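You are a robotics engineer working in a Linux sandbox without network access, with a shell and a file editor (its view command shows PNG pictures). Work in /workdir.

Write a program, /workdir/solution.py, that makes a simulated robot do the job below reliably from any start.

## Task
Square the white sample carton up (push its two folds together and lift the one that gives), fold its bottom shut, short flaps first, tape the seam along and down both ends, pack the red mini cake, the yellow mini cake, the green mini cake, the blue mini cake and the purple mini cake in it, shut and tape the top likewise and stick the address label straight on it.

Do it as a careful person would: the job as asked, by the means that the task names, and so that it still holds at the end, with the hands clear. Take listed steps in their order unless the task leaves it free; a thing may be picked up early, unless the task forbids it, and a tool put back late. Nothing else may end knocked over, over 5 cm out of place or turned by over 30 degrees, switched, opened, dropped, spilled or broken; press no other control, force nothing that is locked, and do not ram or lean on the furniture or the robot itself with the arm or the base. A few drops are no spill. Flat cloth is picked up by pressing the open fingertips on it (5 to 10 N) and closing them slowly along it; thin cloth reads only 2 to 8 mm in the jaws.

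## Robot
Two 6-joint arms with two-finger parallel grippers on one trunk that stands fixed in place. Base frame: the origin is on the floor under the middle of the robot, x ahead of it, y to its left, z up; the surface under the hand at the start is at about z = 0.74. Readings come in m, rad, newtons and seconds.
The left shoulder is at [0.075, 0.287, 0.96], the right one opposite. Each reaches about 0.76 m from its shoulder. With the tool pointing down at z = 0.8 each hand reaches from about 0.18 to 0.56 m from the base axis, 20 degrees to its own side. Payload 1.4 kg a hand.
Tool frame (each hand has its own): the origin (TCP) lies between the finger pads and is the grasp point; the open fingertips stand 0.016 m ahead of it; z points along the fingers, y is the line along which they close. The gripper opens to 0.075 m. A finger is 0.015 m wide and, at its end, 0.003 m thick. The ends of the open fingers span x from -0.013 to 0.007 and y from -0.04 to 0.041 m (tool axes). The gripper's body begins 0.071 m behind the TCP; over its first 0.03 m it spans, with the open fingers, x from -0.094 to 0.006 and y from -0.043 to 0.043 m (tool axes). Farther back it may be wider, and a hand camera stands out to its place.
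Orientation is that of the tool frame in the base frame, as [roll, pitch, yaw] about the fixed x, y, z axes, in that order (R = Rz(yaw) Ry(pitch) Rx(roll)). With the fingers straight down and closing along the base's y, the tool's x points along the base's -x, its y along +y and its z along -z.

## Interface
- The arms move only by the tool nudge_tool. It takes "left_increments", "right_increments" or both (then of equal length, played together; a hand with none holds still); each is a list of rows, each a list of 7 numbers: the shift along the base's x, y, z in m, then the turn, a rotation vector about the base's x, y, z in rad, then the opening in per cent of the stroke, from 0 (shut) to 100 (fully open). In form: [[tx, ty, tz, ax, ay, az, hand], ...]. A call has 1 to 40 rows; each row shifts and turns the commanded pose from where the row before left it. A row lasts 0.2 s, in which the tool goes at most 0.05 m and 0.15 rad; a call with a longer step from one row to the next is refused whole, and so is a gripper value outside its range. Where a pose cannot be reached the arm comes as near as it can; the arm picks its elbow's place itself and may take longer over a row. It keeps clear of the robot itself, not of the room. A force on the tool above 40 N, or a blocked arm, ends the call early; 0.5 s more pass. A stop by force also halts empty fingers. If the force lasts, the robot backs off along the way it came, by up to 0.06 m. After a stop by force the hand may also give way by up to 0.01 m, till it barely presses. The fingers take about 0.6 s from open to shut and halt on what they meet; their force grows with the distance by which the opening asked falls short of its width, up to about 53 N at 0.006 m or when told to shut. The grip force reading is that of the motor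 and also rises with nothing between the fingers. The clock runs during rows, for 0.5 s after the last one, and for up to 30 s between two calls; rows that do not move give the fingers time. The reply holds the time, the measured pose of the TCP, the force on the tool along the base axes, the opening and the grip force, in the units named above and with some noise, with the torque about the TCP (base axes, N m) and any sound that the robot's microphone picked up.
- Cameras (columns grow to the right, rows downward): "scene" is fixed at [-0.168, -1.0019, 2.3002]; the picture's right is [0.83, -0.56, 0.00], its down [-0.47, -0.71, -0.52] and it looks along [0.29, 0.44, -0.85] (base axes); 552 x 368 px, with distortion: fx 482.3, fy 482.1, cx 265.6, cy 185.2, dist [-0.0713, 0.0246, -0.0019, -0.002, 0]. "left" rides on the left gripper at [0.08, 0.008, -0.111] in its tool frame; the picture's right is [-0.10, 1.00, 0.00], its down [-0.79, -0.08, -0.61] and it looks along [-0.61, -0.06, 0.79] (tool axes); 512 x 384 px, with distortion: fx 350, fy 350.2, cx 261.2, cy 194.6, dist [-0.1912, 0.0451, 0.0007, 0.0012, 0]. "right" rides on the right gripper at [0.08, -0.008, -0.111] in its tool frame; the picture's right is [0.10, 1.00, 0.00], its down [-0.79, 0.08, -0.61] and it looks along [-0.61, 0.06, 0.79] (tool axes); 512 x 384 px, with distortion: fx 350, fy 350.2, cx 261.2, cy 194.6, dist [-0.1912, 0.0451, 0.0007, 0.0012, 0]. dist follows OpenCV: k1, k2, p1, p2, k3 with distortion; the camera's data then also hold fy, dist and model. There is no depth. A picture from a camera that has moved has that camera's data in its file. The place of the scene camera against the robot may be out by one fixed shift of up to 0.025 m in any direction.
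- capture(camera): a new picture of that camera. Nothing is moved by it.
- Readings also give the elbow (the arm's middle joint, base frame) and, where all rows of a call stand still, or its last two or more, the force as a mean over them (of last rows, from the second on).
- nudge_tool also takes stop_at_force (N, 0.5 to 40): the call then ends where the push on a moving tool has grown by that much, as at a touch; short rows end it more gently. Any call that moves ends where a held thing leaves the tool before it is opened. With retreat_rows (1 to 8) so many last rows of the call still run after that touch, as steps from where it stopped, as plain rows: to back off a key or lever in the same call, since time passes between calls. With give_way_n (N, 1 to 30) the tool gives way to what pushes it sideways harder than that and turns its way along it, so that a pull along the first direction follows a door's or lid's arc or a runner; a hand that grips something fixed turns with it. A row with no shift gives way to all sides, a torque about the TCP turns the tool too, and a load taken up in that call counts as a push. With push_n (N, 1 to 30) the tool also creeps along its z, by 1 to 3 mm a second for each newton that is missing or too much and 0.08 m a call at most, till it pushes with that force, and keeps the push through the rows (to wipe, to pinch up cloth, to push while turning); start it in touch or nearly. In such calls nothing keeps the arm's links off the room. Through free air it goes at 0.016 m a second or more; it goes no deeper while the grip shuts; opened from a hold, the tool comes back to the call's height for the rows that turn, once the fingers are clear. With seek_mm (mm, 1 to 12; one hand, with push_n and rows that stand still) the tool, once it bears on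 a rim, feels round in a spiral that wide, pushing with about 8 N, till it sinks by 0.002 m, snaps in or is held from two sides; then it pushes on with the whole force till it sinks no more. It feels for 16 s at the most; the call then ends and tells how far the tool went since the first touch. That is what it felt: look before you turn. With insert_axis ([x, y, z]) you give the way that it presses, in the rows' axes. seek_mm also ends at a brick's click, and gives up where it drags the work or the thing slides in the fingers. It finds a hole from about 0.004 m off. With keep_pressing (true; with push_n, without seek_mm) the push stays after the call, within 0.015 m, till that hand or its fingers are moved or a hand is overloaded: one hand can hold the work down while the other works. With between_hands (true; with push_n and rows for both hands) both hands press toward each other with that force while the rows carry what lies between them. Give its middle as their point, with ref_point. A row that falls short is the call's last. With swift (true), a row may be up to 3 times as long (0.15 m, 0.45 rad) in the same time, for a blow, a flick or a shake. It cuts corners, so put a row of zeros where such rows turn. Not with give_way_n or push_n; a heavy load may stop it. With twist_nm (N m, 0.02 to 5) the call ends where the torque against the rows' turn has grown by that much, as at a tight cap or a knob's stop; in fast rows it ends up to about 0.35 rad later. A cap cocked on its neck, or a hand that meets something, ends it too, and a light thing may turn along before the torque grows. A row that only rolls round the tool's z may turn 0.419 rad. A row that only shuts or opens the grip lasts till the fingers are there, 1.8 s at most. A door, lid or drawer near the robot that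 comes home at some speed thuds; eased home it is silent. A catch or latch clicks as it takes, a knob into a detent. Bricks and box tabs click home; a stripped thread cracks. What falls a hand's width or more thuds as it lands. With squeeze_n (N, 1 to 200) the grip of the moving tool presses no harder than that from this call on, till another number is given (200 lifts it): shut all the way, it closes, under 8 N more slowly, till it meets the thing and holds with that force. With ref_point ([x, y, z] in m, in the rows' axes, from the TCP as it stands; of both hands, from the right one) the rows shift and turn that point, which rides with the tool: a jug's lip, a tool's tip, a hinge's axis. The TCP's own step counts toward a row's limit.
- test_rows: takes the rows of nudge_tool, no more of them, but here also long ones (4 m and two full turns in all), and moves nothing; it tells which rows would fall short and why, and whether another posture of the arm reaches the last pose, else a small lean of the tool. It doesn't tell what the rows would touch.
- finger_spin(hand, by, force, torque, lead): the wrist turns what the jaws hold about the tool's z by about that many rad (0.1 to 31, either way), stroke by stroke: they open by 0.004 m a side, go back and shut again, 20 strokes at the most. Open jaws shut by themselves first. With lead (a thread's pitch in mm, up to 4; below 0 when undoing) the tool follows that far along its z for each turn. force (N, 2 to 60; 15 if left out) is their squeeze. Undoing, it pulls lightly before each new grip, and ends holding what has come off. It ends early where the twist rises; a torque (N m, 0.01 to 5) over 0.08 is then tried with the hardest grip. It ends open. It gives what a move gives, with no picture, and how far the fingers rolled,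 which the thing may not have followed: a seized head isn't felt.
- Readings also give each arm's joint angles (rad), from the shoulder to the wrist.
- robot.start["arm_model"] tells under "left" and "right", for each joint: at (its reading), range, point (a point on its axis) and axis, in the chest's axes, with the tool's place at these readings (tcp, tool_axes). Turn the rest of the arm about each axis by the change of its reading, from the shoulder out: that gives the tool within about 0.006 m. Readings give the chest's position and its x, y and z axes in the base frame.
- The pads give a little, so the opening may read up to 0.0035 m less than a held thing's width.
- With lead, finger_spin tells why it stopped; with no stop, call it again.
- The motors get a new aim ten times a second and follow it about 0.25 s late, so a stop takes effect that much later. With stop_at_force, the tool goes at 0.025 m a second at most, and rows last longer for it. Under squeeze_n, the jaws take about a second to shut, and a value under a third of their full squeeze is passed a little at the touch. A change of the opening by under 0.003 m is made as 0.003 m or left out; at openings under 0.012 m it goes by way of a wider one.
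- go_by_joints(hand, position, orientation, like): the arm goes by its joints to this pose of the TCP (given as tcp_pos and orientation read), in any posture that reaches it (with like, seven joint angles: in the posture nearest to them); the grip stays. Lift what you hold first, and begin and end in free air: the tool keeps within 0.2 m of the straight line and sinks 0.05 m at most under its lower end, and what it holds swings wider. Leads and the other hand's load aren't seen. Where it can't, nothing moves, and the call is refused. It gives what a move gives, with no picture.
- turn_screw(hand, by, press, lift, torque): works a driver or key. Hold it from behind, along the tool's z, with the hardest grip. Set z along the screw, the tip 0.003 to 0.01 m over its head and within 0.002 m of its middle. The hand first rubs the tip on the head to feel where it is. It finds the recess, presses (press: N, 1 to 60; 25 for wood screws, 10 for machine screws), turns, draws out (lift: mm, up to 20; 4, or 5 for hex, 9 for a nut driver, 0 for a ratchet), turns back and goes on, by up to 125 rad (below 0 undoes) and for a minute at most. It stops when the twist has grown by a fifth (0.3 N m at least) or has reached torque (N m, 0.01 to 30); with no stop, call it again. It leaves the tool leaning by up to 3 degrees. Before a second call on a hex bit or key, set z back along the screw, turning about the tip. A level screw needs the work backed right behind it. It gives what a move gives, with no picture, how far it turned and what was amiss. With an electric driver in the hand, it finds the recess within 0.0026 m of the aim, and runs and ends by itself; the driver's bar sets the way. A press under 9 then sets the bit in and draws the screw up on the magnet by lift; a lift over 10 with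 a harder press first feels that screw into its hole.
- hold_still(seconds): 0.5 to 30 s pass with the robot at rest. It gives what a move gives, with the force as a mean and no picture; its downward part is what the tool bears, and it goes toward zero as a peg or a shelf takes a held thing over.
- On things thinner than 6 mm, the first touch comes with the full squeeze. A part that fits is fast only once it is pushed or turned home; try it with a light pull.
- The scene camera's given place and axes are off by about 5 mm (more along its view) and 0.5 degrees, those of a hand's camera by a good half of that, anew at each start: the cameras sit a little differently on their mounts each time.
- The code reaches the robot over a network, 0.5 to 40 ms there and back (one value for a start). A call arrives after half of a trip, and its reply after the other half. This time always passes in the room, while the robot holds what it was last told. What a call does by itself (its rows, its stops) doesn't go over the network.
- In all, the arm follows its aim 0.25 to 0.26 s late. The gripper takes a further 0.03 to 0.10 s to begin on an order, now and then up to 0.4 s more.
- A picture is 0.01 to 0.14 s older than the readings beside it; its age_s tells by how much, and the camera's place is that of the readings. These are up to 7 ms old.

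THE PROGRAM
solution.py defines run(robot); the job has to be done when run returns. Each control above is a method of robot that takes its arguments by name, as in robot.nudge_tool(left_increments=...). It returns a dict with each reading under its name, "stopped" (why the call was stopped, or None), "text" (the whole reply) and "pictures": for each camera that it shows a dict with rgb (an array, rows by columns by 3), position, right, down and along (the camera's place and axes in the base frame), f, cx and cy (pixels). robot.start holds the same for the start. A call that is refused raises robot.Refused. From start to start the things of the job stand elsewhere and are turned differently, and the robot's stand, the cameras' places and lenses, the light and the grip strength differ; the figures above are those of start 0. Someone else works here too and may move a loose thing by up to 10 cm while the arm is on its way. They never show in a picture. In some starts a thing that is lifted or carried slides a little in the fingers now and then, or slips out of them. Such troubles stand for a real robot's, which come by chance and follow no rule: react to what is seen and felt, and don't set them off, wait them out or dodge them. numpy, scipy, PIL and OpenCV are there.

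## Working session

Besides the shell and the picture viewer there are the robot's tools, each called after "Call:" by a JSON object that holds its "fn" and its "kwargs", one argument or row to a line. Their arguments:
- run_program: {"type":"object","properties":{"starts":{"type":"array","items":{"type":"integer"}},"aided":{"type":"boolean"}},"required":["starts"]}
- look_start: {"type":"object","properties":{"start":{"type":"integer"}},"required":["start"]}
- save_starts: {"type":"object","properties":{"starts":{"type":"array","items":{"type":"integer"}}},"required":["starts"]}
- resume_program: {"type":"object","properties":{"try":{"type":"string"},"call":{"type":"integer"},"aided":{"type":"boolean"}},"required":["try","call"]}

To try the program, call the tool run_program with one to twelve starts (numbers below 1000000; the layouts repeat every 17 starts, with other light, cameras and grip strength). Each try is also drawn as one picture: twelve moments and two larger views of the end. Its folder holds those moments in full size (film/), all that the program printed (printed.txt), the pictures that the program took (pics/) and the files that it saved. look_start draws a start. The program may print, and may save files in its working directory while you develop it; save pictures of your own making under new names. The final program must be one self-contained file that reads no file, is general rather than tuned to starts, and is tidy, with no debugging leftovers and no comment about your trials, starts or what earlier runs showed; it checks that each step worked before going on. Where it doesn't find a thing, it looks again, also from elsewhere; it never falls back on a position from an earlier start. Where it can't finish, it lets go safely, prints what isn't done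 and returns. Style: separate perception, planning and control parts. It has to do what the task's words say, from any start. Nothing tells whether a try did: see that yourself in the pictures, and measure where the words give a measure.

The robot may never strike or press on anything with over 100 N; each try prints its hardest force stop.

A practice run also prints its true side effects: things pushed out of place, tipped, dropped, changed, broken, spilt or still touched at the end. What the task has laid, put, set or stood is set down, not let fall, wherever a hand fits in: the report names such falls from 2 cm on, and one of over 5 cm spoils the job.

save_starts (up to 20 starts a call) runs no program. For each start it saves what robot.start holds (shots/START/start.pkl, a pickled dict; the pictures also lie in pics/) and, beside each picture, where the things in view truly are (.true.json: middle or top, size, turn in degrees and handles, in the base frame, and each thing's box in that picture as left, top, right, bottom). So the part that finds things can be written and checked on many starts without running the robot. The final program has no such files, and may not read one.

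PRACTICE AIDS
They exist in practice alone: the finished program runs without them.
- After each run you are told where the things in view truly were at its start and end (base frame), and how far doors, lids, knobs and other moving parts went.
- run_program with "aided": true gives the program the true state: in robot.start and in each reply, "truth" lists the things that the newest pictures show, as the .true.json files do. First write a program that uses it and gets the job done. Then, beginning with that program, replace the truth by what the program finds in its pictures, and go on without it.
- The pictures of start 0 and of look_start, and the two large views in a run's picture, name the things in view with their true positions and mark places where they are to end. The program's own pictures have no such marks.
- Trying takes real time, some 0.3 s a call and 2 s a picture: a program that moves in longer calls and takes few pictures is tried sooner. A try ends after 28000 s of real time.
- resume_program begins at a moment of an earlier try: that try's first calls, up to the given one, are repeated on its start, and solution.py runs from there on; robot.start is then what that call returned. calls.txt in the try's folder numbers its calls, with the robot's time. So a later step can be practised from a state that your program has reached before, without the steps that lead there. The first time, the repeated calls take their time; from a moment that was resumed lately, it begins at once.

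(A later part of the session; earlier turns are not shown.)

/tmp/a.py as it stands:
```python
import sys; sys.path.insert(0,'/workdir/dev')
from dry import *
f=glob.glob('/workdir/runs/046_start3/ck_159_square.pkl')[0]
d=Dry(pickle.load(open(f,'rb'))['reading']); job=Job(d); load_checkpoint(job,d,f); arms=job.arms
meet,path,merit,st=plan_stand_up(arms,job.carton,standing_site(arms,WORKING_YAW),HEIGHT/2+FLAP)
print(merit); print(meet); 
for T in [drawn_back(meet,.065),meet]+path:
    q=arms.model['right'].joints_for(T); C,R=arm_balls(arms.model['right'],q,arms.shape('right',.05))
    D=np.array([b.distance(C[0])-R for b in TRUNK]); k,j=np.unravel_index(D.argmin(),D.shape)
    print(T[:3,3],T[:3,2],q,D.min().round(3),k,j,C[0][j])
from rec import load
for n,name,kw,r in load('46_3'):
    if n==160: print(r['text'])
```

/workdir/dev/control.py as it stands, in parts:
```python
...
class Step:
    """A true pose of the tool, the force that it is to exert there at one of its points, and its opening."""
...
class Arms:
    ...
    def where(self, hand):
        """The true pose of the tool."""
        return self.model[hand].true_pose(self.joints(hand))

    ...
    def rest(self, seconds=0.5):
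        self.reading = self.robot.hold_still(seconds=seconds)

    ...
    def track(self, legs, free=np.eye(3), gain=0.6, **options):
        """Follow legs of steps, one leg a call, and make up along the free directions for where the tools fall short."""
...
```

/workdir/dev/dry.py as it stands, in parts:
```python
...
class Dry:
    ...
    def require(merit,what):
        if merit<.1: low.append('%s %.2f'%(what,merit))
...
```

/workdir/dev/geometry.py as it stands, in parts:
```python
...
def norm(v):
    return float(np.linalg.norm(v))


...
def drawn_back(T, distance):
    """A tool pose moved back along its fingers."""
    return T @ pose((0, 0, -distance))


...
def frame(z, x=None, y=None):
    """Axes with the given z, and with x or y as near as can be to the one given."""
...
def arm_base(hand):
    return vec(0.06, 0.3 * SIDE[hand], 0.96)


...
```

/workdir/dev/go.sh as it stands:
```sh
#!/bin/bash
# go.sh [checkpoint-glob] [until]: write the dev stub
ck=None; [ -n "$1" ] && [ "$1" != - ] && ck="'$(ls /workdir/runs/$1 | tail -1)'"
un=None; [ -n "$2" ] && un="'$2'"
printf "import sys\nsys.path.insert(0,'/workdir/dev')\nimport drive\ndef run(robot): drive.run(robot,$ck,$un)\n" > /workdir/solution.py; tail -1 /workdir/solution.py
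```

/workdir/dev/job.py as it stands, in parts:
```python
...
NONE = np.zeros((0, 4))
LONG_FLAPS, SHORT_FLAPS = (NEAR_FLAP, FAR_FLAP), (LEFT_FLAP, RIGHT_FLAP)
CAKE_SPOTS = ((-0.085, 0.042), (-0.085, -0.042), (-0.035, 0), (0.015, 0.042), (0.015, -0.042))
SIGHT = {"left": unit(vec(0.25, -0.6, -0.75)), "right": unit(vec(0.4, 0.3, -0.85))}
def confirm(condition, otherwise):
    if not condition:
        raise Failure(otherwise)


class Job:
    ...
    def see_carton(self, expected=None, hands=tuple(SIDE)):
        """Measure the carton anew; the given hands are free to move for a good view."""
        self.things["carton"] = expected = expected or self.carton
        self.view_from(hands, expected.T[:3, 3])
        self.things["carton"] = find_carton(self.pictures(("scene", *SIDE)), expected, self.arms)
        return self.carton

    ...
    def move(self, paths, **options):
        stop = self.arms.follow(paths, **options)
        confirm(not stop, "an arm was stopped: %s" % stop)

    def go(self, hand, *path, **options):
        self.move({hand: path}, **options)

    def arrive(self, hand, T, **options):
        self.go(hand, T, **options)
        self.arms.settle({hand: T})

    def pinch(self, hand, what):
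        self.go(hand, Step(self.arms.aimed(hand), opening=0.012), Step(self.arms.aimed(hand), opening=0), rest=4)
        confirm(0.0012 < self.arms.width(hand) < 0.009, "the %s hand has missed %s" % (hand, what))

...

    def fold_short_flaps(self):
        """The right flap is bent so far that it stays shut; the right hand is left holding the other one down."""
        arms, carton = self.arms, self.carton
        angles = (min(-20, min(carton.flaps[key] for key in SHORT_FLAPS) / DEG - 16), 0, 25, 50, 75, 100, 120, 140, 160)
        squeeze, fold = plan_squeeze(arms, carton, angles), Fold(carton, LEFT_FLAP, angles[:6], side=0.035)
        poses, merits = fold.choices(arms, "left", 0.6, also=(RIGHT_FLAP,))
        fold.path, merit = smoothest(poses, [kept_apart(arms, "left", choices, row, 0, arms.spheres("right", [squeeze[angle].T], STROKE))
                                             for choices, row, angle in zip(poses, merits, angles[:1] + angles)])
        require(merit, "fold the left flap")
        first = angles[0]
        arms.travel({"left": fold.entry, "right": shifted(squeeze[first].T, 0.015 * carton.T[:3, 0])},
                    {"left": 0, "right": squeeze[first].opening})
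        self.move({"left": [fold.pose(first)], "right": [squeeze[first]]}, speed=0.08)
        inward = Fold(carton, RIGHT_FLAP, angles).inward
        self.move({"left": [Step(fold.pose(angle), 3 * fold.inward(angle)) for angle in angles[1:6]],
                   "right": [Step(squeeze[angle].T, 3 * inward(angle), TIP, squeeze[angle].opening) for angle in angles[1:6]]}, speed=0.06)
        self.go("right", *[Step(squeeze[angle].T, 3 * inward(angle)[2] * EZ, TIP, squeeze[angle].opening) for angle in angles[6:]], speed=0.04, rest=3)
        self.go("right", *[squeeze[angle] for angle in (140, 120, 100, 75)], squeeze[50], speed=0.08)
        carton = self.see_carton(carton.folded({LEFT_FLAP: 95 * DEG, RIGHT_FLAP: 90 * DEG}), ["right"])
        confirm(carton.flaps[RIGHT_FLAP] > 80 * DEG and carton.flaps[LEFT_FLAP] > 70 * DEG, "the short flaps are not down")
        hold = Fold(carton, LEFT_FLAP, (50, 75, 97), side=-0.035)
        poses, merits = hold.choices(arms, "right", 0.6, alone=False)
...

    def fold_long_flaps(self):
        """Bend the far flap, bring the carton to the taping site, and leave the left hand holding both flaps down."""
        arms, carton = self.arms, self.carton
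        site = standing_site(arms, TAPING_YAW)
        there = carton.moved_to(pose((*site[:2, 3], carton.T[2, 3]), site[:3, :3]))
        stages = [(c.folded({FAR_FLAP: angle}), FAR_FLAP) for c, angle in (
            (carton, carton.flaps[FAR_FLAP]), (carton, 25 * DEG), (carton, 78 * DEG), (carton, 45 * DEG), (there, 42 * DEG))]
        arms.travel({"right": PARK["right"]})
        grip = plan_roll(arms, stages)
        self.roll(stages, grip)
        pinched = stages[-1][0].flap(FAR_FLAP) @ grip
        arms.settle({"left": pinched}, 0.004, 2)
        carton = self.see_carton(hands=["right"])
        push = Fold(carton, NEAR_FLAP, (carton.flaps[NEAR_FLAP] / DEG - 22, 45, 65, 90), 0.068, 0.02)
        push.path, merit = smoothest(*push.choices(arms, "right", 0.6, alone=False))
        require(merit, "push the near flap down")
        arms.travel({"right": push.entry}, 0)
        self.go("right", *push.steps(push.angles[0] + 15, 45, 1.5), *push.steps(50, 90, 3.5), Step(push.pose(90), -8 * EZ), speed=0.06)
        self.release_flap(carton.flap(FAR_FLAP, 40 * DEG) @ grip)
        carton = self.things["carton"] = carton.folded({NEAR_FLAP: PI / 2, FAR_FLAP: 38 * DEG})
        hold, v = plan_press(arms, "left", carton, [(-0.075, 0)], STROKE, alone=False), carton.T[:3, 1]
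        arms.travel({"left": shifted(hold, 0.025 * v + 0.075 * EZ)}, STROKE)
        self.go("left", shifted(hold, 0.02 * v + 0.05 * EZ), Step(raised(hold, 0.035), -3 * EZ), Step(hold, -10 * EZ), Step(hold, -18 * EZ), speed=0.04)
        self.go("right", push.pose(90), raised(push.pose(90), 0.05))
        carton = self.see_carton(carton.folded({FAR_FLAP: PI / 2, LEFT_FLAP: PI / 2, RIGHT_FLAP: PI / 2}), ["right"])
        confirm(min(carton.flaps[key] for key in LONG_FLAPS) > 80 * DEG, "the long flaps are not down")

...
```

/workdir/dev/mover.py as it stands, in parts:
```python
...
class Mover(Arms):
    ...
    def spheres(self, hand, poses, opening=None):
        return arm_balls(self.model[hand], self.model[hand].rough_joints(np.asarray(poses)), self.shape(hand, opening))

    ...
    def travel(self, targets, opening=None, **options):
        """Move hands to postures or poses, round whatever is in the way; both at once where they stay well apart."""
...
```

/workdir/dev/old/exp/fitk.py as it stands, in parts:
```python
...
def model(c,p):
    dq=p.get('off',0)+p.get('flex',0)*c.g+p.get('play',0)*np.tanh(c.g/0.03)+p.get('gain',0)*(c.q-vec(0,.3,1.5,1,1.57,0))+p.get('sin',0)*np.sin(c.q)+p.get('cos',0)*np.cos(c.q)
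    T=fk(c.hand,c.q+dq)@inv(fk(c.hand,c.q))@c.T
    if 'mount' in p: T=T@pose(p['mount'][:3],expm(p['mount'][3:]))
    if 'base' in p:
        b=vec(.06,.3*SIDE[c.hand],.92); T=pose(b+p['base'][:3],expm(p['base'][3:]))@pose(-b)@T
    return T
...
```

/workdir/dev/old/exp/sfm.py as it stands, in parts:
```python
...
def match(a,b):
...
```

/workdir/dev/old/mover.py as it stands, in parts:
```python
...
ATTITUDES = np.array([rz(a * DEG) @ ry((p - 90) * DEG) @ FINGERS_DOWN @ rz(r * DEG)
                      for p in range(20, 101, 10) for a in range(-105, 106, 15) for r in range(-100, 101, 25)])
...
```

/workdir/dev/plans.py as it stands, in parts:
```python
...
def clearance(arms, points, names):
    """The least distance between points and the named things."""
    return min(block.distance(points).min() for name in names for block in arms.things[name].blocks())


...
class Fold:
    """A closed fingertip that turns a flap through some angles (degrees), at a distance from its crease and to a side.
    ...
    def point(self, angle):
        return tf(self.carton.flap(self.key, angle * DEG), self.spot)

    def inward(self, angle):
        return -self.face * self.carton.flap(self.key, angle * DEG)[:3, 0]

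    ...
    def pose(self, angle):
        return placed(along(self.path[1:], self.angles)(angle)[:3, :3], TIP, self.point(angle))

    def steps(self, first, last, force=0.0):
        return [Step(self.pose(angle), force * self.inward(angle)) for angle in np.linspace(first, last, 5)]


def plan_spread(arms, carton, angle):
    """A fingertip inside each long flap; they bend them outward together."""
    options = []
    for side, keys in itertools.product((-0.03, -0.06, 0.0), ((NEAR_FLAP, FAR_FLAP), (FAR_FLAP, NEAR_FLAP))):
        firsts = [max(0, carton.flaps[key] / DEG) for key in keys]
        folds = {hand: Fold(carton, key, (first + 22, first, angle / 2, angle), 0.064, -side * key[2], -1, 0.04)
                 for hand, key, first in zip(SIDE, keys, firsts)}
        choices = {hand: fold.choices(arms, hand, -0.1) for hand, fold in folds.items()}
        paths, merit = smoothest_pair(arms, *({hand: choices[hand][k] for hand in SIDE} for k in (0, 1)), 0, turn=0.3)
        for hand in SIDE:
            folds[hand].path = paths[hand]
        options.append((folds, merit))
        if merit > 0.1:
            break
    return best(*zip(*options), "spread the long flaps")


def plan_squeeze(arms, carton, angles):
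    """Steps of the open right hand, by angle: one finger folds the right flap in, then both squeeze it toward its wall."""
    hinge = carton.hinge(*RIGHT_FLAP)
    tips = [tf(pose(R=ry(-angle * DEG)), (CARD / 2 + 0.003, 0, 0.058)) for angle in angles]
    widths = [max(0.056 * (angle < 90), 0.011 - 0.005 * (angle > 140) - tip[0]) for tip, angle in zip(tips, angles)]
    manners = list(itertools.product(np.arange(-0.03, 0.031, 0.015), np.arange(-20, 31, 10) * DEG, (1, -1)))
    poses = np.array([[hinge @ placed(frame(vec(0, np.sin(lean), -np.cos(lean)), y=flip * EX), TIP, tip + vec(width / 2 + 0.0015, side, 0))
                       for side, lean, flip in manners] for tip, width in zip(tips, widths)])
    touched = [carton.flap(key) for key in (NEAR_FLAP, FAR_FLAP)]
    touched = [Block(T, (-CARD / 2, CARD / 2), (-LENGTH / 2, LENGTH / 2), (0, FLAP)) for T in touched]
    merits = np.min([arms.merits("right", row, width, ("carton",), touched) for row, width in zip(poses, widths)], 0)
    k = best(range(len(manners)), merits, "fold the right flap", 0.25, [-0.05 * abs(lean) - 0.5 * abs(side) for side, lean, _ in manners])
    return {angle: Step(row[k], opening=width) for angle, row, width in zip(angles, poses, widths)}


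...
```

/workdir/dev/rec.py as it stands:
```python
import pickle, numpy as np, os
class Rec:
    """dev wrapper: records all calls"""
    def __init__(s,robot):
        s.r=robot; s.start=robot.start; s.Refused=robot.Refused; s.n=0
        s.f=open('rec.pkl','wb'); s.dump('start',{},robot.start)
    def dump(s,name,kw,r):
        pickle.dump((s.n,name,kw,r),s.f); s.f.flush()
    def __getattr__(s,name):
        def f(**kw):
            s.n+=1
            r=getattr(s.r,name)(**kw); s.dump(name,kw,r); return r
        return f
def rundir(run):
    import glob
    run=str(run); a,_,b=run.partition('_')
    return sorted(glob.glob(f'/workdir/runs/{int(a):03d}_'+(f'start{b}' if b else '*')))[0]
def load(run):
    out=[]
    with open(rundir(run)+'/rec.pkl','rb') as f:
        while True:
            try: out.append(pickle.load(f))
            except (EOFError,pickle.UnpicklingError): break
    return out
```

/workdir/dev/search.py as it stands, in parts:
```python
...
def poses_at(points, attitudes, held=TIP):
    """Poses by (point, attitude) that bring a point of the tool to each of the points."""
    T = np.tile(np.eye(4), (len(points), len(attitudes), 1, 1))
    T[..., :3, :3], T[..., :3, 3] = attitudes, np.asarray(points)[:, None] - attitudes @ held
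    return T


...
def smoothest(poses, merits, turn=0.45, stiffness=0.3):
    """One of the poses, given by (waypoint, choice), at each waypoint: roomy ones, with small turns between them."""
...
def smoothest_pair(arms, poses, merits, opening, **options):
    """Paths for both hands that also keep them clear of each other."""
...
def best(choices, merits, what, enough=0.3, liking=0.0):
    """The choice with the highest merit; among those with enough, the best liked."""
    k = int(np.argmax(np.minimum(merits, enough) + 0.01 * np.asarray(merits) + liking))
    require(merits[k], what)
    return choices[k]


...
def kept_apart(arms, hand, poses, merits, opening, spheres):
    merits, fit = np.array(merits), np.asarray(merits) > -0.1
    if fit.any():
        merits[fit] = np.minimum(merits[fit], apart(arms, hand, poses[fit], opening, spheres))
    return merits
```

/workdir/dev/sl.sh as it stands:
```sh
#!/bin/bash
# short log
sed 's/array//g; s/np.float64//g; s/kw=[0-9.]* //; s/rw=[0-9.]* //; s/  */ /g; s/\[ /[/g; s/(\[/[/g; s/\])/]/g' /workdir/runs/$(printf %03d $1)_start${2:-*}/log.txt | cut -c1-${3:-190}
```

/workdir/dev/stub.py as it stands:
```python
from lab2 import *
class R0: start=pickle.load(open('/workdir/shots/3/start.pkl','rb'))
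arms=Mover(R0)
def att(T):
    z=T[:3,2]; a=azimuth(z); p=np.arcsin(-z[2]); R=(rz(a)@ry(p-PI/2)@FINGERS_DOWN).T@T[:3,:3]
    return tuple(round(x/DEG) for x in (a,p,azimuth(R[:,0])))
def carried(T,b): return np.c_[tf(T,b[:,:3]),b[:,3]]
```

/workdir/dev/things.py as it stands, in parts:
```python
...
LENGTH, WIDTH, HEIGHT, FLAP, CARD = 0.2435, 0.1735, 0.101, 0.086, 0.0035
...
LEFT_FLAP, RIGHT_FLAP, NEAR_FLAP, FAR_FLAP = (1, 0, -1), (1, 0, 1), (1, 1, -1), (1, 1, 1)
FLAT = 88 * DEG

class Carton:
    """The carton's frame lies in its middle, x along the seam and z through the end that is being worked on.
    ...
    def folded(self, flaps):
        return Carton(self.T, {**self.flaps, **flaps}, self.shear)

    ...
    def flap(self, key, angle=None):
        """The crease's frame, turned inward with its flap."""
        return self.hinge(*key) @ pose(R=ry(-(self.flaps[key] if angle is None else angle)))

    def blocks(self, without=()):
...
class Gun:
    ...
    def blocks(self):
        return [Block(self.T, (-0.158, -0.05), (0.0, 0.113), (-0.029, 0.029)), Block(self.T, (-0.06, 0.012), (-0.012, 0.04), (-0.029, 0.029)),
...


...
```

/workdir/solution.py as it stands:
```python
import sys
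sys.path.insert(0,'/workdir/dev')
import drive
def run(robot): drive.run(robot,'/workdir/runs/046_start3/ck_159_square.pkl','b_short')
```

```bash
cd /workdir/dev; cat > /tmp/c.py <<'E'
exec(open('/tmp/b.py').read().split('def feats')[0])
last=[]
for Q,t in out:
    m=re.search(r'\(row (\d+): ([^;]*);',t)
    if m and 'body' in m[2]: last.append(Q[int(m[1])-2])
A=np.r_[ok,bad]; y=np.r_[np.ones(len(ok)),-np.ones(len(bad))]
C,R=arm_balls(M,A,S)
room=Room(M,S,TRUNK); keep=room.clearance(A)<.025; A,y,C=A[keep],y[keep],C[keep]
print(len(y),(y<0).sum())
def box(C,lo,hi):
    o=np.maximum(lo-C,C-hi); return np.sqrt((np.maximum(o,0)**2).sum(-1))+np.minimum(o.max(-1),0)
names='sx sy sz px py pz br bz bo up cam fing body rear'.split()
p0=vec(.155,.47,.89,.06,.06,1.0,.06,.96,0,.05,0,0,0,0)
def parts(p):
    sx,sy,sz,px,py,pz,br,bz,bo,up,cam,fing,body,rear=p
    r=R.copy(); r[28]+=cam; r[:12]+=fing; r[12:21]+=body; r[21:24]+=rear
    a=(box(C,vec(-.3,-sy,.7),vec(sx,sy,sz))-r)[:,:-3].min(1)
    b=(box(C,vec(-.1,-py,.9),vec(px,py,2))-r).min(1)
    c0=np.stack([.06+bo*np.cos(A[:,0]),-.3+bo*np.sin(A[:,0]),0*A[:,0]+bz],1)
    c=(np.linalg.norm(C[:,:n]-c0[:,None],axis=-1)-r[:n]-br).min(1)
    d=gaps_between((C[:,:n],r[:n]),(C[:,-3:],np.full(3,up)))
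    return np.array([a,b,c,d])
def res(p):
    g=parts(p).min(0); return np.r_[np.maximum(0,-y*g+.0005)*np.where(y<0,3,1)*1000,(p-p0)*60]
s=least_squares(res,p0,loss='soft_l1',f_scale=3,diff_step=None,x_scale=.01)
print(dict(zip(names,s.x.round(3).tolist()))); P=parts(s.x); g=P.min(0)
for k in range(4):
    a=(P.argmin(0)==k); print(k,'ok',np.percentile(g[a&(y>0)],[0,1,5,10]).round(3),'bad',(a&(y<0)).sum(),np.percentile(g[a&(y<0)],[50,90,100]).round(3) if (a&(y<0)).any() else '')
for i in np.argsort(np.where(y>0,g,9))[:12]:
    k=P[:,i].argmin(); d=box(C[i],vec(-.3,-s.x[1],.7),s.x[:3])-R; print(k,g[i].round(3),d.argmin(),C[i,d.argmin()])
E
python /tmp/c.py
```

```text
3798 398
{'sx': 0.161, 'sy': 0.429, 'sz': 0.858, 'px': -0.01, 'py': 0.039, 'pz': 1.0, 'br': 0.059, 'bz': 0.958, 'bo': 0.009, 'up': 0.052, 'cam': 0.003, 'fing': 0.007, 'body': 0.004, 'rear': -0.011}
0 ok [-0.03  -0.009 -0.003  0.001] bad 275 [-0.008  0.     0.015]
1 ok [0.    0.001 0.014 0.024] bad 0 
2 ok [-0.019 -0.008 -0.001  0.004] bad 113 [-0.006  0.003  0.009]
3 ok [-0.008 -0.005 -0.001  0.003] bad 10 [-0.002  0.011  0.016]
0 -0.03 0 [ 0.143 -0.233  0.719]
0 -0.027 28 [ 0.155 -0.344  0.713]
0 -0.026 0 [ 0.147 -0.14   0.745]
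0 -0.023 28 [ 0.158 -0.337  0.759]
2 -0.019 1 [ 0.125 -0.176  0.901]
0 -0.018 28 [ 0.163 -0.352  0.717]
2 -0.017 28 [ 0.13  -0.379  0.902]
0 -0.017 6 [ 0.166 -0.231  0.771]
2 -0.017 1 [ 0.128 -0.178  0.909]
2 -0.017 20 [ 0.177 -0.314  0.952]
0 -0.015 0 [ 0.158 -0.234  0.72 ]
0 -0.015 28 [ 0.167 -0.405  0.746]
```

```bash
cd /workdir/dev; python - <<'E'
p=open('planning.py').read()
p=p.replace("(-0.3, 0.167), (-0.48, 0.48), (0.7, 0.903)), Block(np.eye(4), (-0.1, 0.07), (-0.07, 0.07), (0.9, 2))","(-0.3, 0.163), (-0.44, 0.44), (0.7, 0.863)), Block(np.eye(4), (-0.1, 0.04), (-0.055, 0.055), (0.8, 2))")
p=p.replace('''        root = np.concatenate([centres[:, -3:], np.tile(arm_base(self.model.hand), (len(centres), 1, 1))], 1), vec(0.065, 0.065, 0.065, 0.088)
''','''        column = np.tile(arm_base(self.model.hand) - vec(0, 0.07)[:, None] * EZ, (len(centres), 1, 1))
        root = np.concatenate([centres[:, -3:], column], 1), vec(0.06, 0.06, 0.06, 0.074, 0.055)
''')
open('planning.py','w').write(p)
E
python /tmp/b.py | tail -1;  python /tmp/a.py | head -8; python dry.py /workdir/runs/046_start3/ck_159_square.pkl; ./go.sh '046_start3/ck_159*' b_short
```

```text
NEW 0.02602063705697622 [-0.021 -0.007  0.002  0.006  0.01   0.014] -0.005996310216563133
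0.050345594110106404
[[-0.447 -0.5    0.742  0.258]
 [-0.859  0.008 -0.513 -0.237]
 [ 0.25  -0.866 -0.433  0.915]
 [ 0.     0.     0.     1.   ]]
[ 0.21  -0.204  0.943] [ 0.742 -0.513 -0.433] [1.353 0.195 2.253 1.362 2.566 0.439] 0.021 1 23 [ 0.096 -0.074  1.011]
[ 0.258 -0.237  0.915] [ 0.742 -0.513 -0.433] [ 1.098  0.104  2.448  0.869  2.683 -0.009] 0.048 0 17 [ 0.199 -0.154  0.92 ]
[ 0.267 -0.237  0.948] [ 0.742 -0.513 -0.433] [ 1.06   0.004  2.386  0.959  2.692 -0.089] 0.08 0 7 [ 0.216 -0.204  0.942]
stand       16s cpu 0.6 stand the carton up 0.05
stage        0s cpu 0.0 
b_spread    17s cpu 2.6 spread the long flaps 0.08
b_short     42s cpu 1.1 fold the right flap 0.08; take a long flap 0.07
b_long      40s cpu 0.8 take a long flap 0.08
b_tape      85s cpu 0.8 
lay         35s cpu 1.1 
stand2      19s cpu 0.7 
t_spread    18s cpu 2.0 
red         24s cpu 0.3 
yellow      24s cpu 0.4 pack the yellow cake 0.01
green       28s cpu 0.5 
blue        23s cpu 0.5 
purple      46s cpu 0.9 pack the purple cake 0.04
t_short     45s cpu 1.5 take a long flap 0.08
t_long      38s cpu 0.9 take a long flap 0.05; press on the carton -0.09
t_tape      89s cpu 0.9 
label       66s cpu 1.0 
home        14s cpu 0.2 
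total 669 s
def run(robot): drive.run(robot,'/workdir/runs/046_start3/ck_159_square.pkl','b_short')
```

Call:
{"fn": "resume_program", "kwargs": {
  "try": "046_start3",
  "call": 159,
  "aided": true
}}

```text
start 3: the program ran to its end; ended at 301 s after 34 calls; force stops 0; side effects: so carton back is still touched; picture: runs/049_start3/film.png
truly, at the start (base frame, m): white sample carton middle [0.372, -0.214, 0.742], turned -88.0 degrees; mini cake middle [0.294, 0.19, 0.76], turned 18.0 degrees; white sample carton inside top [0.327, -0.216, 0.828], turned -88.0 degrees; mini cake middle [0.327, 0.031, 0.76], turned -106.0 degrees; mini cake middle [0.42, -0.016, 0.76], turned -171.0 degrees; mini cake middle [0.541, -0.087, 0.76], turned 9.0 degrees; mini cake middle [0.376, 0.221, 0.76], turned -108.0 degrees; address label middle [0.537, 0.071, 0.815], turned -88.0 degrees; white sample carton left bottom flap middle [0.28, -0.183, 0.749], turned to 0.0 degrees (shut 90.0, open 0.0); white sample carton left wall middle [0.37, -0.179, 0.749], turned to 2.0 degrees (shut 90.0, open 0.0); white sample carton front bottom flap middle [0.278, -0.218, 0.742], turned to 0.0 degrees (shut 90.0, open 0.0); white sample carton left top flap middle [0.46, -0.175, 0.749], turned to 0.0 degrees (shut 90.0, open 0.0); white sample carton front top flap middle [0.465, -0.21, 0.742], turned to 0.0 degrees (shut 90.0, open 0.0); white sample carton back bottom flap middle [0.285, -0.388, 0.752], turned to 0.0 degrees (shut 90.0, open 0.0); white sample carton back wall middle [0.379, -0.384, 0.752], turned to 178.0 degrees (shut 90.0, open 0.0); white sample carton right bottom flap middle [0.29, -0.423, 0.745], turned to -0.0 degrees (shut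 90.0, open 0.0)
truly, at the end (base frame, m): white sample carton middle [0.29, -0.299, 0.876], turned -46.0 degrees; mini cake middle [0.294, 0.19, 0.76], turned 18.0 degrees; white sample carton inside top [0.352, -0.238, 0.921], turned -46.0 degrees; mini cake middle [0.42, 0.05, 0.76], turned 174.0 degrees; mini cake middle [0.546, -0.051, 0.76], turned 9.0 degrees; mini cake middle [0.376, 0.221, 0.76], turned -108.0 degrees; address label middle [0.537, 0.071, 0.815], turned -88.0 degrees; white sample carton left bottom flap middle [0.288, -0.184, 0.966], turned to 1.0 degrees (shut 90.0, open 0.0); white sample carton left wall middle [0.288, -0.183, 0.876], turned to 63.9 degrees (shut 90.0, open 0.0); white sample carton back bottom flap middle [0.464, -0.234, 0.968], turned to -19.2 degrees (shut 90.0, open 0.0); white sample carton back wall middle [0.454, -0.244, 0.876], turned to 116.1 degrees (shut 90.0, open 0.0); white sample carton front bottom flap middle [0.289, -0.299, 0.97], turned to -1.3 degrees (shut 90.0, open 0.0); white sample carton left top flap middle [0.288, -0.184, 0.787], turned to 0.8 degrees (shut 90.0, open 0.0); white sample carton back top flap middle [0.454, -0.244, 0.783], turned to 0.1 degrees (shut 90.0, open 0.0); white sample carton right bottom flap middle [0.455, -0.356, 0.966], turned to 5.3 degrees (shut 90.0, open 0.0); white sample carton front top flap middle [0.29, -0.299, 0.783], turned to -0.6 degrees (shut 90.0, open 0.0)
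truly, parts that move: white sample carton left bottom flap turns from 90 (shut) to 0 (open) degrees: 0 at the start, 0 to 1 on the way, 1 at the end; white sample carton left wall turns from 90 (shut) to 0 (open) degrees: 2 at the start, 2 to 135 on the way, 63.9 at the end; white sample carton front bottom flap turns from 90 (shut) to 0 (open) degrees: 0 at the start, -11.1 to 0.5 on the way, -1.3 at the end; white sample carton left top flap turns from 90 (shut) to 0 (open) degrees: 0 at the start, 0 to 0.8 on the way, 0.8 at the end; white sample carton front top flap turns from 90 (shut) to 0 (open) degrees: 0 at the start, -0.6 to 2.4 on the way, -0.6 at the end; white sample carton back bottom flap turns from 90 (shut) to 0 (open) degrees: 0 at the start, -44.5 to 26.7 on the way, -19.2 at the end; white sample carton back wall turns from 90 (shut) to 0 (open) degrees: 178 at the start, 45 to 178 on the way, 116.1 at the end; white sample carton right bottom flap turns from 90 (shut) to 0 (open) degrees: -0 at the start, -0.5 to 7.5 on the way, 5.3 at the end
FAILED 190 the short flaps are not down
```

```bash
cd /workdir/dev; ./sl.sh 49 3 | grep -v '^ ' | tail -30
```

```text
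SEE 170 at [0.423 -0.226 0.876] yaw -90.8 z[-0. -0. 1.] shear 5.8 LRNF 0 0 0 10 / 1 0 0 0 off [-7. 14. -0. 0. 0. -6.] fit 0.0020
CK 170 stand t=264
CK 170 stage t=264
SEE 180 at [0.417 -0.227 0.876] yaw -87.5 z[-0. -0. 1.] shear 7.7 LRNF 0 0 -1 -20 / 1 0 1 -1 off [-6. -1. -0. 0. -0. 3.] fit 0.0019
CK 180 b_spread t=284
SEE 190 at [0.372 -0.271 0.876] yaw -45.9 z[-0. -0. 1.] shear 26.1 LRNF 1 5 -1 -19 / 1 0 -1 0 off [-45. -44. 0. -0. -0. 42.] fit 0.0031
Traceback (most recent call last):
geometry.Failure: the short flaps are not down

CK 190 b_spread t=300
END at [0.377 -0.261 0.876] yaw -29.5 z[-0.03 -0.08 1. ] shear 54.1 LRNF 1 5 -1 -19 / 1 0 -1 0
```

```bash
cd /workdir/dev; python trace.py 49_3 160 190
```

```text
160 l[302 -28 1008] w75 r*[231 -216 930] w51 [0.374 -0.205 0.828] yaw -91.0 z[-1. 0.02 0.] shear -3.7 LRNF 0 0 0 0 / 1 0 0 0 x^0
161 l[302 -28 1008] w75 r*[270 -244 907] w51 [0.38 -0.21 0.829] yaw -93.0 z[-1. 0.05 0.] shear -0.3 LRNF 0 0 0 2 / 1 0 0 0 x^0
162 l[302 -28 1008] w75 r*[283 -245 947] w3 [0.385 -0.208 0.834] yaw -92.8 z[-0.99 0.05 0.09] shear -0.2 LRNF 0 0 0 -19 / 1 0 0 0 x^0
163 l[302 -28 1008] w75 r*[503 -275 983] w3 [0.446 -0.228 0.878] yaw -87.3 z[-0.02 -0. 1.] shear 6.1 LRNF 0 0 0 27 / 1 0 0 0 x^-0
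164 l[302 -28 1008] w75 r*[499 -278 975] w50 [0.423 -0.226 0.876] yaw -90.8 z[-0. -0. 1.] shear 5.8 LRNF 0 0 0 10 / 1 0 0 0 x^-0
165 l[302 -28 1008] w75 r*[475 -250 1012] w50 [0.423 -0.226 0.876] yaw -90.8 z[-0. -0. 1.] shear 5.8 LRNF 0 0 0 10 / 1 0 0 0 x^-0
166 l*[362 -30 1035] w75 r*[350 -300 1050] w74 [0.423 -0.226 0.876] yaw -90.8 z[-0. -0. 1.] shear 5.8 LRNF 0 0 0 10 / 1 0 0 0 x^-0
167 l[361 -30 1035] w75 r[350 -301 1050] w74 [0.423 -0.226 0.876] yaw -90.8 z[-0. -0. 1.] shear 5.8 LRNF 0 0 0 10 / 1 0 0 0 x^-0
171 l[361 -30 1035] w75 r*[471 -239 1024] w0 [0.423 -0.226 0.876] yaw -90.8 z[-0. -0. 1.] shear 5.8 LRNF 0 0 0 10 / 1 0 0 0 x^-0
172 l*[366 -214 1033] w0 r[470 -238 1024] w0 [0.423 -0.226 0.876] yaw -90.8 z[-0. -0. 1.] shear 5.8 LRNF 0 0 0 10 / 1 0 0 0 x^-0
173 l*[325 -216 973] w0 r*[546 -235 971] w0 [0.42 -0.226 0.876] yaw -88.3 z[0. 0. 1.] shear 8.7 LRNF 0 0 -11 -44 / 1 0 2 0 x^0
174 l*[364 -216 1026] w0 r*[471 -238 1012] w0 [0.417 -0.227 0.876] yaw -87.5 z[-0. -0. 1.] shear 7.7 LRNF 0 0 -1 -20 / 1 0 2 -1 x^-0
175 l[364 -216 1026] w0 r*[299 -339 1089] w75 [0.417 -0.227 0.876] yaw -87.5 z[0. 0. 1.] shear 7.7 LRNF 0 0 -1 -20 / 1 0 1 -1 x^0
176 l*[305 -74 1061] w75 r[299 -339 1090] w75 [0.417 -0.227 0.876] yaw -87.5 z[-0. -0. 1.] shear 7.7 LRNF 0 0 -1 -20 / 1 0 1 -1 x^-0
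177 l[305 -74 1061] w75 r[299 -339 1090] w75 [0.417 -0.227 0.876] yaw -87.5 z[-0. -0. 1.] shear 7.7 LRNF 0 0 -1 -20 / 1 0 1 -1 x^-0
181 l*[379 -77 993] w0 r*[402 -417 978] w57 [0.417 -0.227 0.876] yaw -87.6 z[0. -0. 1.] shear 7.7 LRNF 0 0 -1 -20 / 1 0 1 -1 x^-0
182 l*[379 -78 986] w0 r*[403 -405 975] w57 [0.417 -0.227 0.876] yaw -87.6 z[0. -0. 1.] shear 7.7 LRNF 0 0 -1 -20 / 1 0 1 -1 x^-0
183 l*[371 -157 923] w0 r*[413 -336 919] w69 [0.379 -0.219 0.878] yaw -38.3 z[0. 0.03 1.] shear 60.3 LRNF 1 7 -1 -19 / 1 0 1 -1 x^1
184 l[372 -158 922] w0 r*[409 -342 874] w30 [0.384 -0.229 0.877] yaw -35.0 z[0.01 0.01 1.] shear 54.1 LRNF 1 6 -1 -19 / 1 0 1 0 x^-0
185 l[372 -157 922] w0 r*[409 -338 958] w56 [0.385 -0.229 0.877] yaw -33.8 z[0. 0.01 1.] shear 54.1 LRNF 1 6 -1 -19 / 1 0 -1 0 x^0
186 l[373 -157 922] w0 r*[292 -342 1091] w73 [0.372 -0.271 0.876] yaw -45.9 z[-0. -0. 1.] shear 26.1 LRNF 1 5 -1 -19 / 1 0 -1 0 x^-0
187 l[373 -157 922] w0 r[291 -342 1090] w73 [0.372 -0.271 0.876] yaw -45.9 z[-0. -0. 1.] shear 26.1 LRNF 1 5 -1 -19 / 1 0 -1 0 x^-0
```

View /workdir/runs/049_start3/film.png

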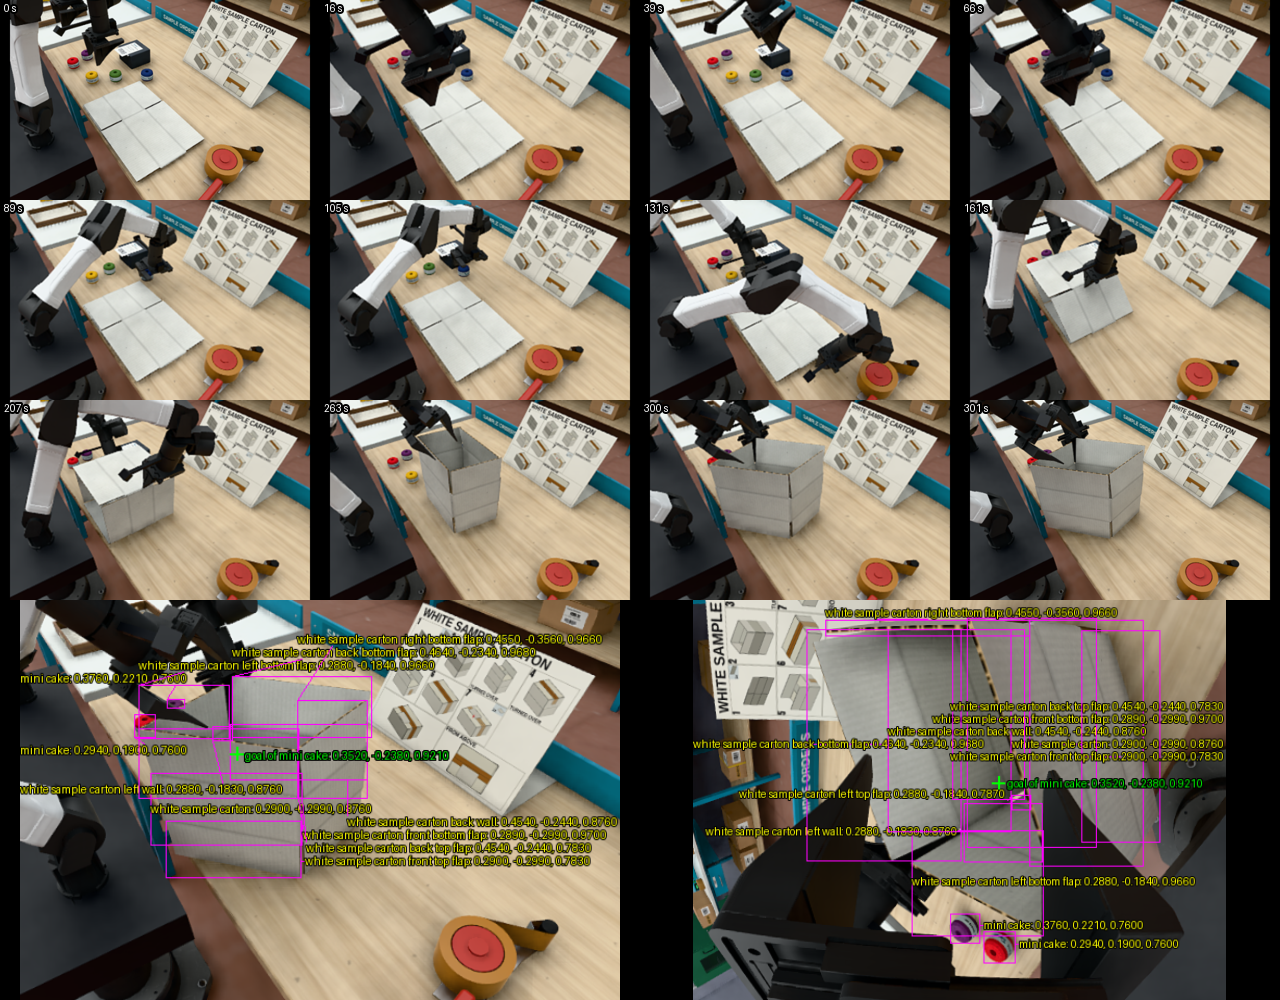

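```bash
cd /workdir/dev
cat ../runs/032_start3/solution.py | tail -3; cat old/exp/exp16.py | head -70; ./sl.sh 32 3 150 | head -40
```

```text
import sys
sys.path.insert(0,'/workdir/dev')
from exp16 import run
from exp15 import *
def fold(arms,r,c,axis,S,angles,F=4):
    sides={'left':-1,'right':1} if axis==0 else {'left':1,'right':-1}
    R=lambda h,a: c.flap((1,axis,sides[h]),a*DEG)[:3,:3]
    f={h:vec(-F,0,0) for h in SIDE}
    for a,b in zip(angles,angles[1:]):
        arms.follow({h:[Step(S(h,x),R(h,x)@f[h]) for x in np.linspace(a,b,4)[1:]] for h in SIDE},speed=.07)
        loc={h:tf(inv(c.hinge(1,axis,sides[h])),tip(arms.where(h))) for h in SIDE}
        for h in SIDE:
            f[h]=np.clip(R(h,b).T@arms.pushing(h),(-16,-2,-3),(0,2,3))
        log(b,cstate(r),[(round(np.arctan2(-p[0],p[2])/DEG),round(1000*np.hypot(p[0],p[2])),round(1000*p[1])) for p in loc.values()],[x.round(1) for x in f.values()])
def run(robot):
    r,arms,_=mover(robot,'31_3','spread'); arms.look('scene')
    c=arms.things['carton']=upended(true_carton(r)); log(cstate(r))
    def show(tag,look=False):
        if look: arms.look('scene')
        log(tag,cstate(r),[arms.pushing(h).round(1) for h in SIDE])
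    def sweep(S,a,b,speed=.06): return arms.follow({h:[S(h,x) for x in np.linspace(a,b,5)] for h in SIDE},speed=speed)
    S=fold_plan(arms,c,0,(-20,30,70,130),rho=.06)
    for h in ('right','left'): arms.travel(h,S(h,-30),0)
    sweep(S,-30,-5)
    fold(arms,r,c,0,S,(-5,15,35,55,75,90,105,105)); show('top',1)
    sweep(S,105,40); show('back',1)
    fold(arms,r,c,0,S,(40,80,105,120,130,130)); show('top',1)
    sweep(S,130,50); show('back',1); arms.rest(10); show('10s'); keep('short',arms)
[180] kbf=-1.8 ktf=0.4 fbf=-4.7 lbf=-0.2 lw=85.9 rbf=-0.6 c=[0.381 -0.245 0.876] yaw -85 z=[0. -0. -1.]
fold 0.3618341665008522 [((0.2951778929684524), [0.321, -0.557, -0.766], [-0.383, 0.663, -0.643]), ((0.3713848423555452), [0.296, 0.171, -0.94 ], [-0.
15 [184] kbf=-1.8 fbf=-4.7 lbf=14.2 lw=85.8 rbf=17.7 c=[0.378 -0.241 0.877] yaw -85 z=[0. -0.01 -1. ] [(8, 63, -3), (10, 52, -2)] [[-4.4, 0. , -0.4], 
35 [185] kbf=-2.5 fbf=-4.6 lbf=17.6 ltf=1.2 lw=80.3 rbf=26.5 c=[0.374 -0.245 0.876] yaw -87 z=[-0.01 0. -1. ] [(18, 46, -5), (21, 57, -4)] [[-5.5, 0.6
55 [186] kbf=-7.1 fbf=-5.2 lbf=38.4 ltf=1.2 lw=80.3 rbf=45.1 c=[0.374 -0.245 0.876] yaw -87 z=[-0.01 0. -1. ] [(43, 47, -2), (43, 55, -2)] [[-7.3, 0.3
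75 [187] kbf=-10.2 fbf=-7.4 lbf=53.6 ltf=1.2 lw=82.3 rbf=60.6 c=[0.377 -0.248 0.876] yaw -86 z=[-0.01 0. -1. ] [(59, 50, -3), (59, 53, 0)] [[-10.5, -0
90 [188] kbf=-8.5 fbf=-7.3 lbf=70.2 ltf=1.2 lw=85.4 rbf=72.3 c=[0.382 -0.251 0.876] yaw -85 z=[-0.01 0. -1. ] [(76, 53, -8), (72, 49, 3)] [[-12.6, -0.
105 [189] kbf=-1.4 fbf=-4.6 lbf=143.8 ltf=1.2 lw=91.0 rbf=118.5 c=[0.376 -0.24 0.876] yaw -83 z=[0. 0. -1.] [(144, 62, 5), (114, 60, -7)] [[-6.8, 1. ,
105 [190] kbf=-1.4 fbf=-4.6 lbf=144.3 ltf=1.2 lw=90.4 rbf=113.9 c=[0.375 -0.238 0.876] yaw -83 z=[0. 0. -1.] [(143, 61, 8), (108, 64, -7)] [[-1. , 1.6
top [191] kbf=-1.4 fbf=-4.6 lbf=144.3 ltf=1.2 lw=90.4 rbf=113.9 c=[0.375 -0.238 0.876] yaw -83 z=[0. 0. -1.] [[-1.9, 2.6, -0.3], [-1.2, 1.2, 1.8]]
back [193] kbf=-1.4 fbf=-4.6 lbf=79.0 ltf=1.2 lw=90.1 rbf=62.8 c=[0.377 -0.239 0.876] yaw -83 z=[0. 0. -1.] [[-0.8, 1.4, 1.3], [-0.9, 0.7, 3. ]]
80 [194] kbf=-1.4 fbf=-4.6 lbf=92.5 ltf=1.2 lw=90.1 rbf=82.0 c=[0.377 -0.239 0.876] yaw -83 z=[0. 0. -1.] [(89, 45, 6), (81, 60, -9)] [[-2.8, -0.6, 1.
105 [195] kbf=-1.4 fbf=-4.6 lbf=106.4 ltf=1.2 lw=89.7 rbf=99.9 c=[0.381 -0.241 0.876] yaw -82 z=[0. 0. -1.] [(103, 58, 0), (98, 57, -4)] [[-2.3, -0.5,
120 [196] kbf=-1.4 fbf=-4.6 lbf=122.3 ltf=1.2 lw=88.6 rbf=116.1 c=[0.383 -0.241 0.876] yaw -81 z=[-0. 0. -1.] [(119, 61, -2), (113, 58, 0)] [[-1.6, 0.
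130 [197] fbf=-4.6 lbf=129.6 ltf=1.2 lw=88.6 rbf=126.3 c=[0.383 -0.241 0.876] yaw -81 z=[0. -0. -1.] [(126, 64, -2), (122, 59, 4)] [[-1.1, 0.6, -1.8],
130 [198] fbf=-4.6 lbf=128.7 ltf=1.2 lw=88.6 rbf=127.3 c=[0.383 -0.241 0.876] yaw -81 z=[0. -0. -1.] [(125, 62, -1), (124, 61, 3)] [[-0.9, 0.9, -2.9],
top [199] fbf=-4.6 lbf=128.7 ltf=1.2 lw=88.6 rbf=127.3 c=[0.383 -0.241 0.876] yaw -81 z=[0. -0. -1.] [[-1.2, 2.7, 1.1], [-0.2, -1.1, -2.2]]
back [201] kbf=-1.4 fbf=-4.6 lbf=79.0 ltf=1.2 lw=88.6 rbf=70.2 c=[0.383 -0.242 0.876] yaw -81 z=[-0. 0. -1.] [[-0.6, 1.2, 1.6], [-1.1, 0.3, 4.1]]
10s [202] kbf=-1.4 fbf=-4.6 lbf=79.0 ltf=1.2 lw=88.6 rbf=70.2 c=[0.383 -0.242 0.876] yaw -81 z=[-0. 0. -1.] [[-0.7, 1.3, 1.6], [-1.1, 0.3, 3.8]]
ck short 202
```

```bash
cd /workdir/dev; cp job.py old/job_v1.py; cp plans.py old/plans_v1.py; cat > ed.py <<'E'
"""dev helper: replace whole functions/methods by name"""
import re
def put(path,new,name=None,after=None):
    s=open(path).read(); new=new.strip('\n')+'\n'
    ind=re.match(r' *',new)[0]; own=re.search(r'(?:def|class) (\w+)',new)[1]
    def span(n):
        m=re.search(r'^%s(?:def|class) %s\b'%(ind,n),s,re.M); assert m,n
        e=re.compile(r'\n\n+(?= {0,%d}\S)|\n*\Z'%len(ind)).search(s,m.end()); return m.start(),e.start()+1
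    if after: a=b=span(after)[1]; new=('\n' if ind else '\n\n')+new
    else: a,b=span(name or own)
    open(path,'w').write(s[:a]+new+s[b:])
def cut(path,name):
    s=open(path).read(); m=re.search(r'^( *)(?:def|class) %s\b'%name,s,re.M)
    e=re.compile(r'\n\n+(?= {0,%d}\S)|\n*\Z'%len(m[1])).search(s,m.end()); open(path,'w').write(s[:m.start()]+s[e.end():])
def sub(path,a,b,n=1):
    s=open(path).read(); assert s.count(a)>=1 and (n==0 or s.count(a)==n),(s.count(a),a); open(path,'w').write(s.replace(a,b))
E
python - <<'E'
from ed import *
put('plans.py','''
    def choices(self, arms, hand, facing, alone=True, cartons=None):
        """Poses by (waypoint, attitude) and their merits. The fingertip only grips while it faces the flap:
        `facing` is the least cosine at each angle."""
        poses = poses_at([self.point(self.angles[0]) + self.rise * EZ] + [self.point(angle) for angle in self.angles], ATTITUDES)
        cartons = [self.carton] * 2 + (cartons or [self.carton.folded({self.key: angle * DEG}) for angle in self.angles])[1:]
        merits = [arms.merits(hand, row, 0, ("carton",), carton.blocks(), alone) for row, carton in zip(poses, cartons)]
        for row, angle, least in zip(merits[1:], self.angles, np.broadcast_to(facing, len(self.angles))):
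            np.minimum(row, 0.1 + ATTITUDES[:, :, 2] @ self.inward(angle) - least, row)
        return poses, merits
''')
put('plans.py','''
def plan_spread(arms, carton, angle):
    """The left hand holds the near flap and a right fingertip stands inside the far one, to bend both outward.
    Returns the left hand's poses and the right hand's fold."""
    near, far = (np.linspace(carton.flaps[key] / DEG, angle, 3) for key in LONG_FLAPS)
    cartons = [carton.folded({NEAR_FLAP: a * DEG, FAR_FLAP: b * DEG}) for a, b in zip(near, far)]
    grip = plan_roll(arms, cartons, NEAR_FLAP)
    rolling = [c.flap(NEAR_FLAP) @ grip for c in cartons]
    fold = Fold(carton, FAR_FLAP, (far[0] + 20, *far), 0.064, 0.0, -1, 0.04)
    poses, merits = fold.choices(arms, "right", 0.7, cartons=[carton] + cartons)
    fold.path, merit = smoothest(poses, [kept_apart(arms, "right", *row, 0, arms.spheres("left", rolling, 0.03)) for row in zip(poses, merits)])
    require(merit, "spread the long flaps")
    return rolling, fold


def plan_short_folds(arms, carton, last):
    """A fingertip on the middle of each short flap; they fold them in together."""
    angles = (min(0, *(carton.flaps[key] / DEG for key in SHORT_FLAPS)) - 18, 5, 30, 55, 80, 105, last)
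    cartons = [carton.folded({key: angle * DEG for key in SHORT_FLAPS}) for angle in angles]
    folds = {hand: Fold(carton, key, angles) for hand, key in zip(SIDE, SHORT_FLAPS)}
    choices = {hand: fold.choices(arms, hand, (0, 0.8, 0.8, 0.8, 0.7, 0.4, 0), cartons=cartons) for hand, fold in folds.items()}
    paths, merit = smoothest_pair(arms, *({hand: choices[hand][k] for hand in SIDE} for k in (0, 1)), 0)
    require(merit, "fold the short flaps")
    for hand in SIDE:
        folds[hand].path = paths[hand]
    return folds
''')
cut('plans.py','plan_squeeze')
put('plans.py','''
def plan_roll(arms, cartons, key):
    """The left hand's grip on the left end of a long flap, in the flap's frame, that suits all these states of the carton."""
    grips = np.array([pose((0, key[2] * (LENGTH / 2 - 0.02), distance), frame(vec(0, -key[2] * np.cos(slant), -np.sin(slant)), y=flip * EX))
                      for slant in np.arange(-10, 55, 5) * DEG for distance in (0.05, 0.06) for flip in (1, -1)])
    merits = [arms.merits("left", c.flap(key) @ grips, 0.004, ("carton",), c.blocks((key,))) for c in cartons]
    merits += [arms.merits("left", drawn_back(c.flap(key) @ grips, 0.05), 0.03, ("carton",), c.blocks((key,))) for c in (cartons[0], cartons[-1])]
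    return best(grips, np.min(merits, 0), "take a long flap", 0.25, 0.002 * np.sum(merits, 0))
''')
sub('job.py','LONG_FLAPS, SHORT_FLAPS = (NEAR_FLAP, FAR_FLAP), (LEFT_FLAP, RIGHT_FLAP)\n','')
sub('things.py','FLAT = 88','LONG_FLAPS, SHORT_FLAPS = (NEAR_FLAP, FAR_FLAP), (LEFT_FLAP, RIGHT_FLAP)\nFLAT = 88')
put('job.py','''
    def take_flap(self, T):
        """The left hand pinches a long flap."""
        self.arms.travel({"left": drawn_back(T, 0.05)}, 0.035)
        self.arrive("left", T, speed=0.06)
        self.pinch("left", "a long flap")

    def release_flap(self, T):
        self.go("left", T, Step(T, opening=0.025), drawn_back(T, 0.055), speed=0.08)

    def spread(self):
        arms, carton = self.arms, self.carton
        rolling, fold = plan_spread(arms, carton, -50)
        arms.travel({"left": drawn_back(rolling[0], 0.05), "right": fold.entry}, {"left": 0.035, "right": 0})
        self.take_flap(rolling[0])
        self.go("right", fold.pose(fold.angles[0]), speed=0.08)
        self.move({"left": [Step(T, -3 * fold.inward(angle) * vec(1, 1, 0) - 2 * EZ) for T, angle in zip(rolling, fold.angles[1:])],
                   "right": [Step(fold.pose(angle), 3.5 * fold.inward(angle)) for angle in fold.angles[1:]]}, speed=0.05)
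        arms.rest(3)
        sprung = carton.folded({key: -25 * DEG for key in LONG_FLAPS})
        self.move({"left": [rolling[1]], "right": fold.steps(-45, 0) + [fold.entry]}, speed=0.08)
        self.release_flap(rolling[1])
        self.see_carton(sprung)
''','spread')
s=open('job.py').read()
a=s.index('    def fold_short_flaps'); b=s.index('    def fold_long_flaps')
s=s[:a]+'''    def fold_short_flaps(self):
        """Bend both short flaps well past shut and keep them there till the creases have set."""
        arms, carton = self.arms, self.carton
        folds = plan_short_folds(arms, carton, 127)
        angles = folds["left"].angles
        arms.travel({hand: fold.entry for hand, fold in folds.items()}, 0)
        arms.track([{hand: [Step(fold.pose(angles[0]))] for hand, fold in folds.items()}] +
                   [{hand: fold.steps(a, b, 2.5)[1:] for hand, fold in folds.items()} for a, b in zip(angles, angles[1:] + angles[-1:])], speed=0.06)
        arms.rest(12)
        self.move({hand: fold.steps(angles[-1], 60) for hand, fold in folds.items()}, speed=0.08)
        carton = self.see_carton(Carton(carton.T, carton.flaps).folded({key: PI / 2 for key in SHORT_FLAPS}))
        confirm(min(carton.flaps[key] for key in SHORT_FLAPS) > 80 * DEG, "the short flaps are not down")

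'''+s[b:]
open('job.py','w').write(s)
E
python dry.py /workdir/runs/049_start3/ck_170_stage.pkl b_short; ./go.sh '049_start3/ck_170_stage*' b_short
```

```text
b_spread    26s cpu 0.6 take a long flap -0.04; spread the long flaps -0.06
b_short     29s cpu 1.2 
total 55 s
def run(robot): drive.run(robot,'/workdir/runs/049_start3/ck_170_stage.pkl','b_short')
```

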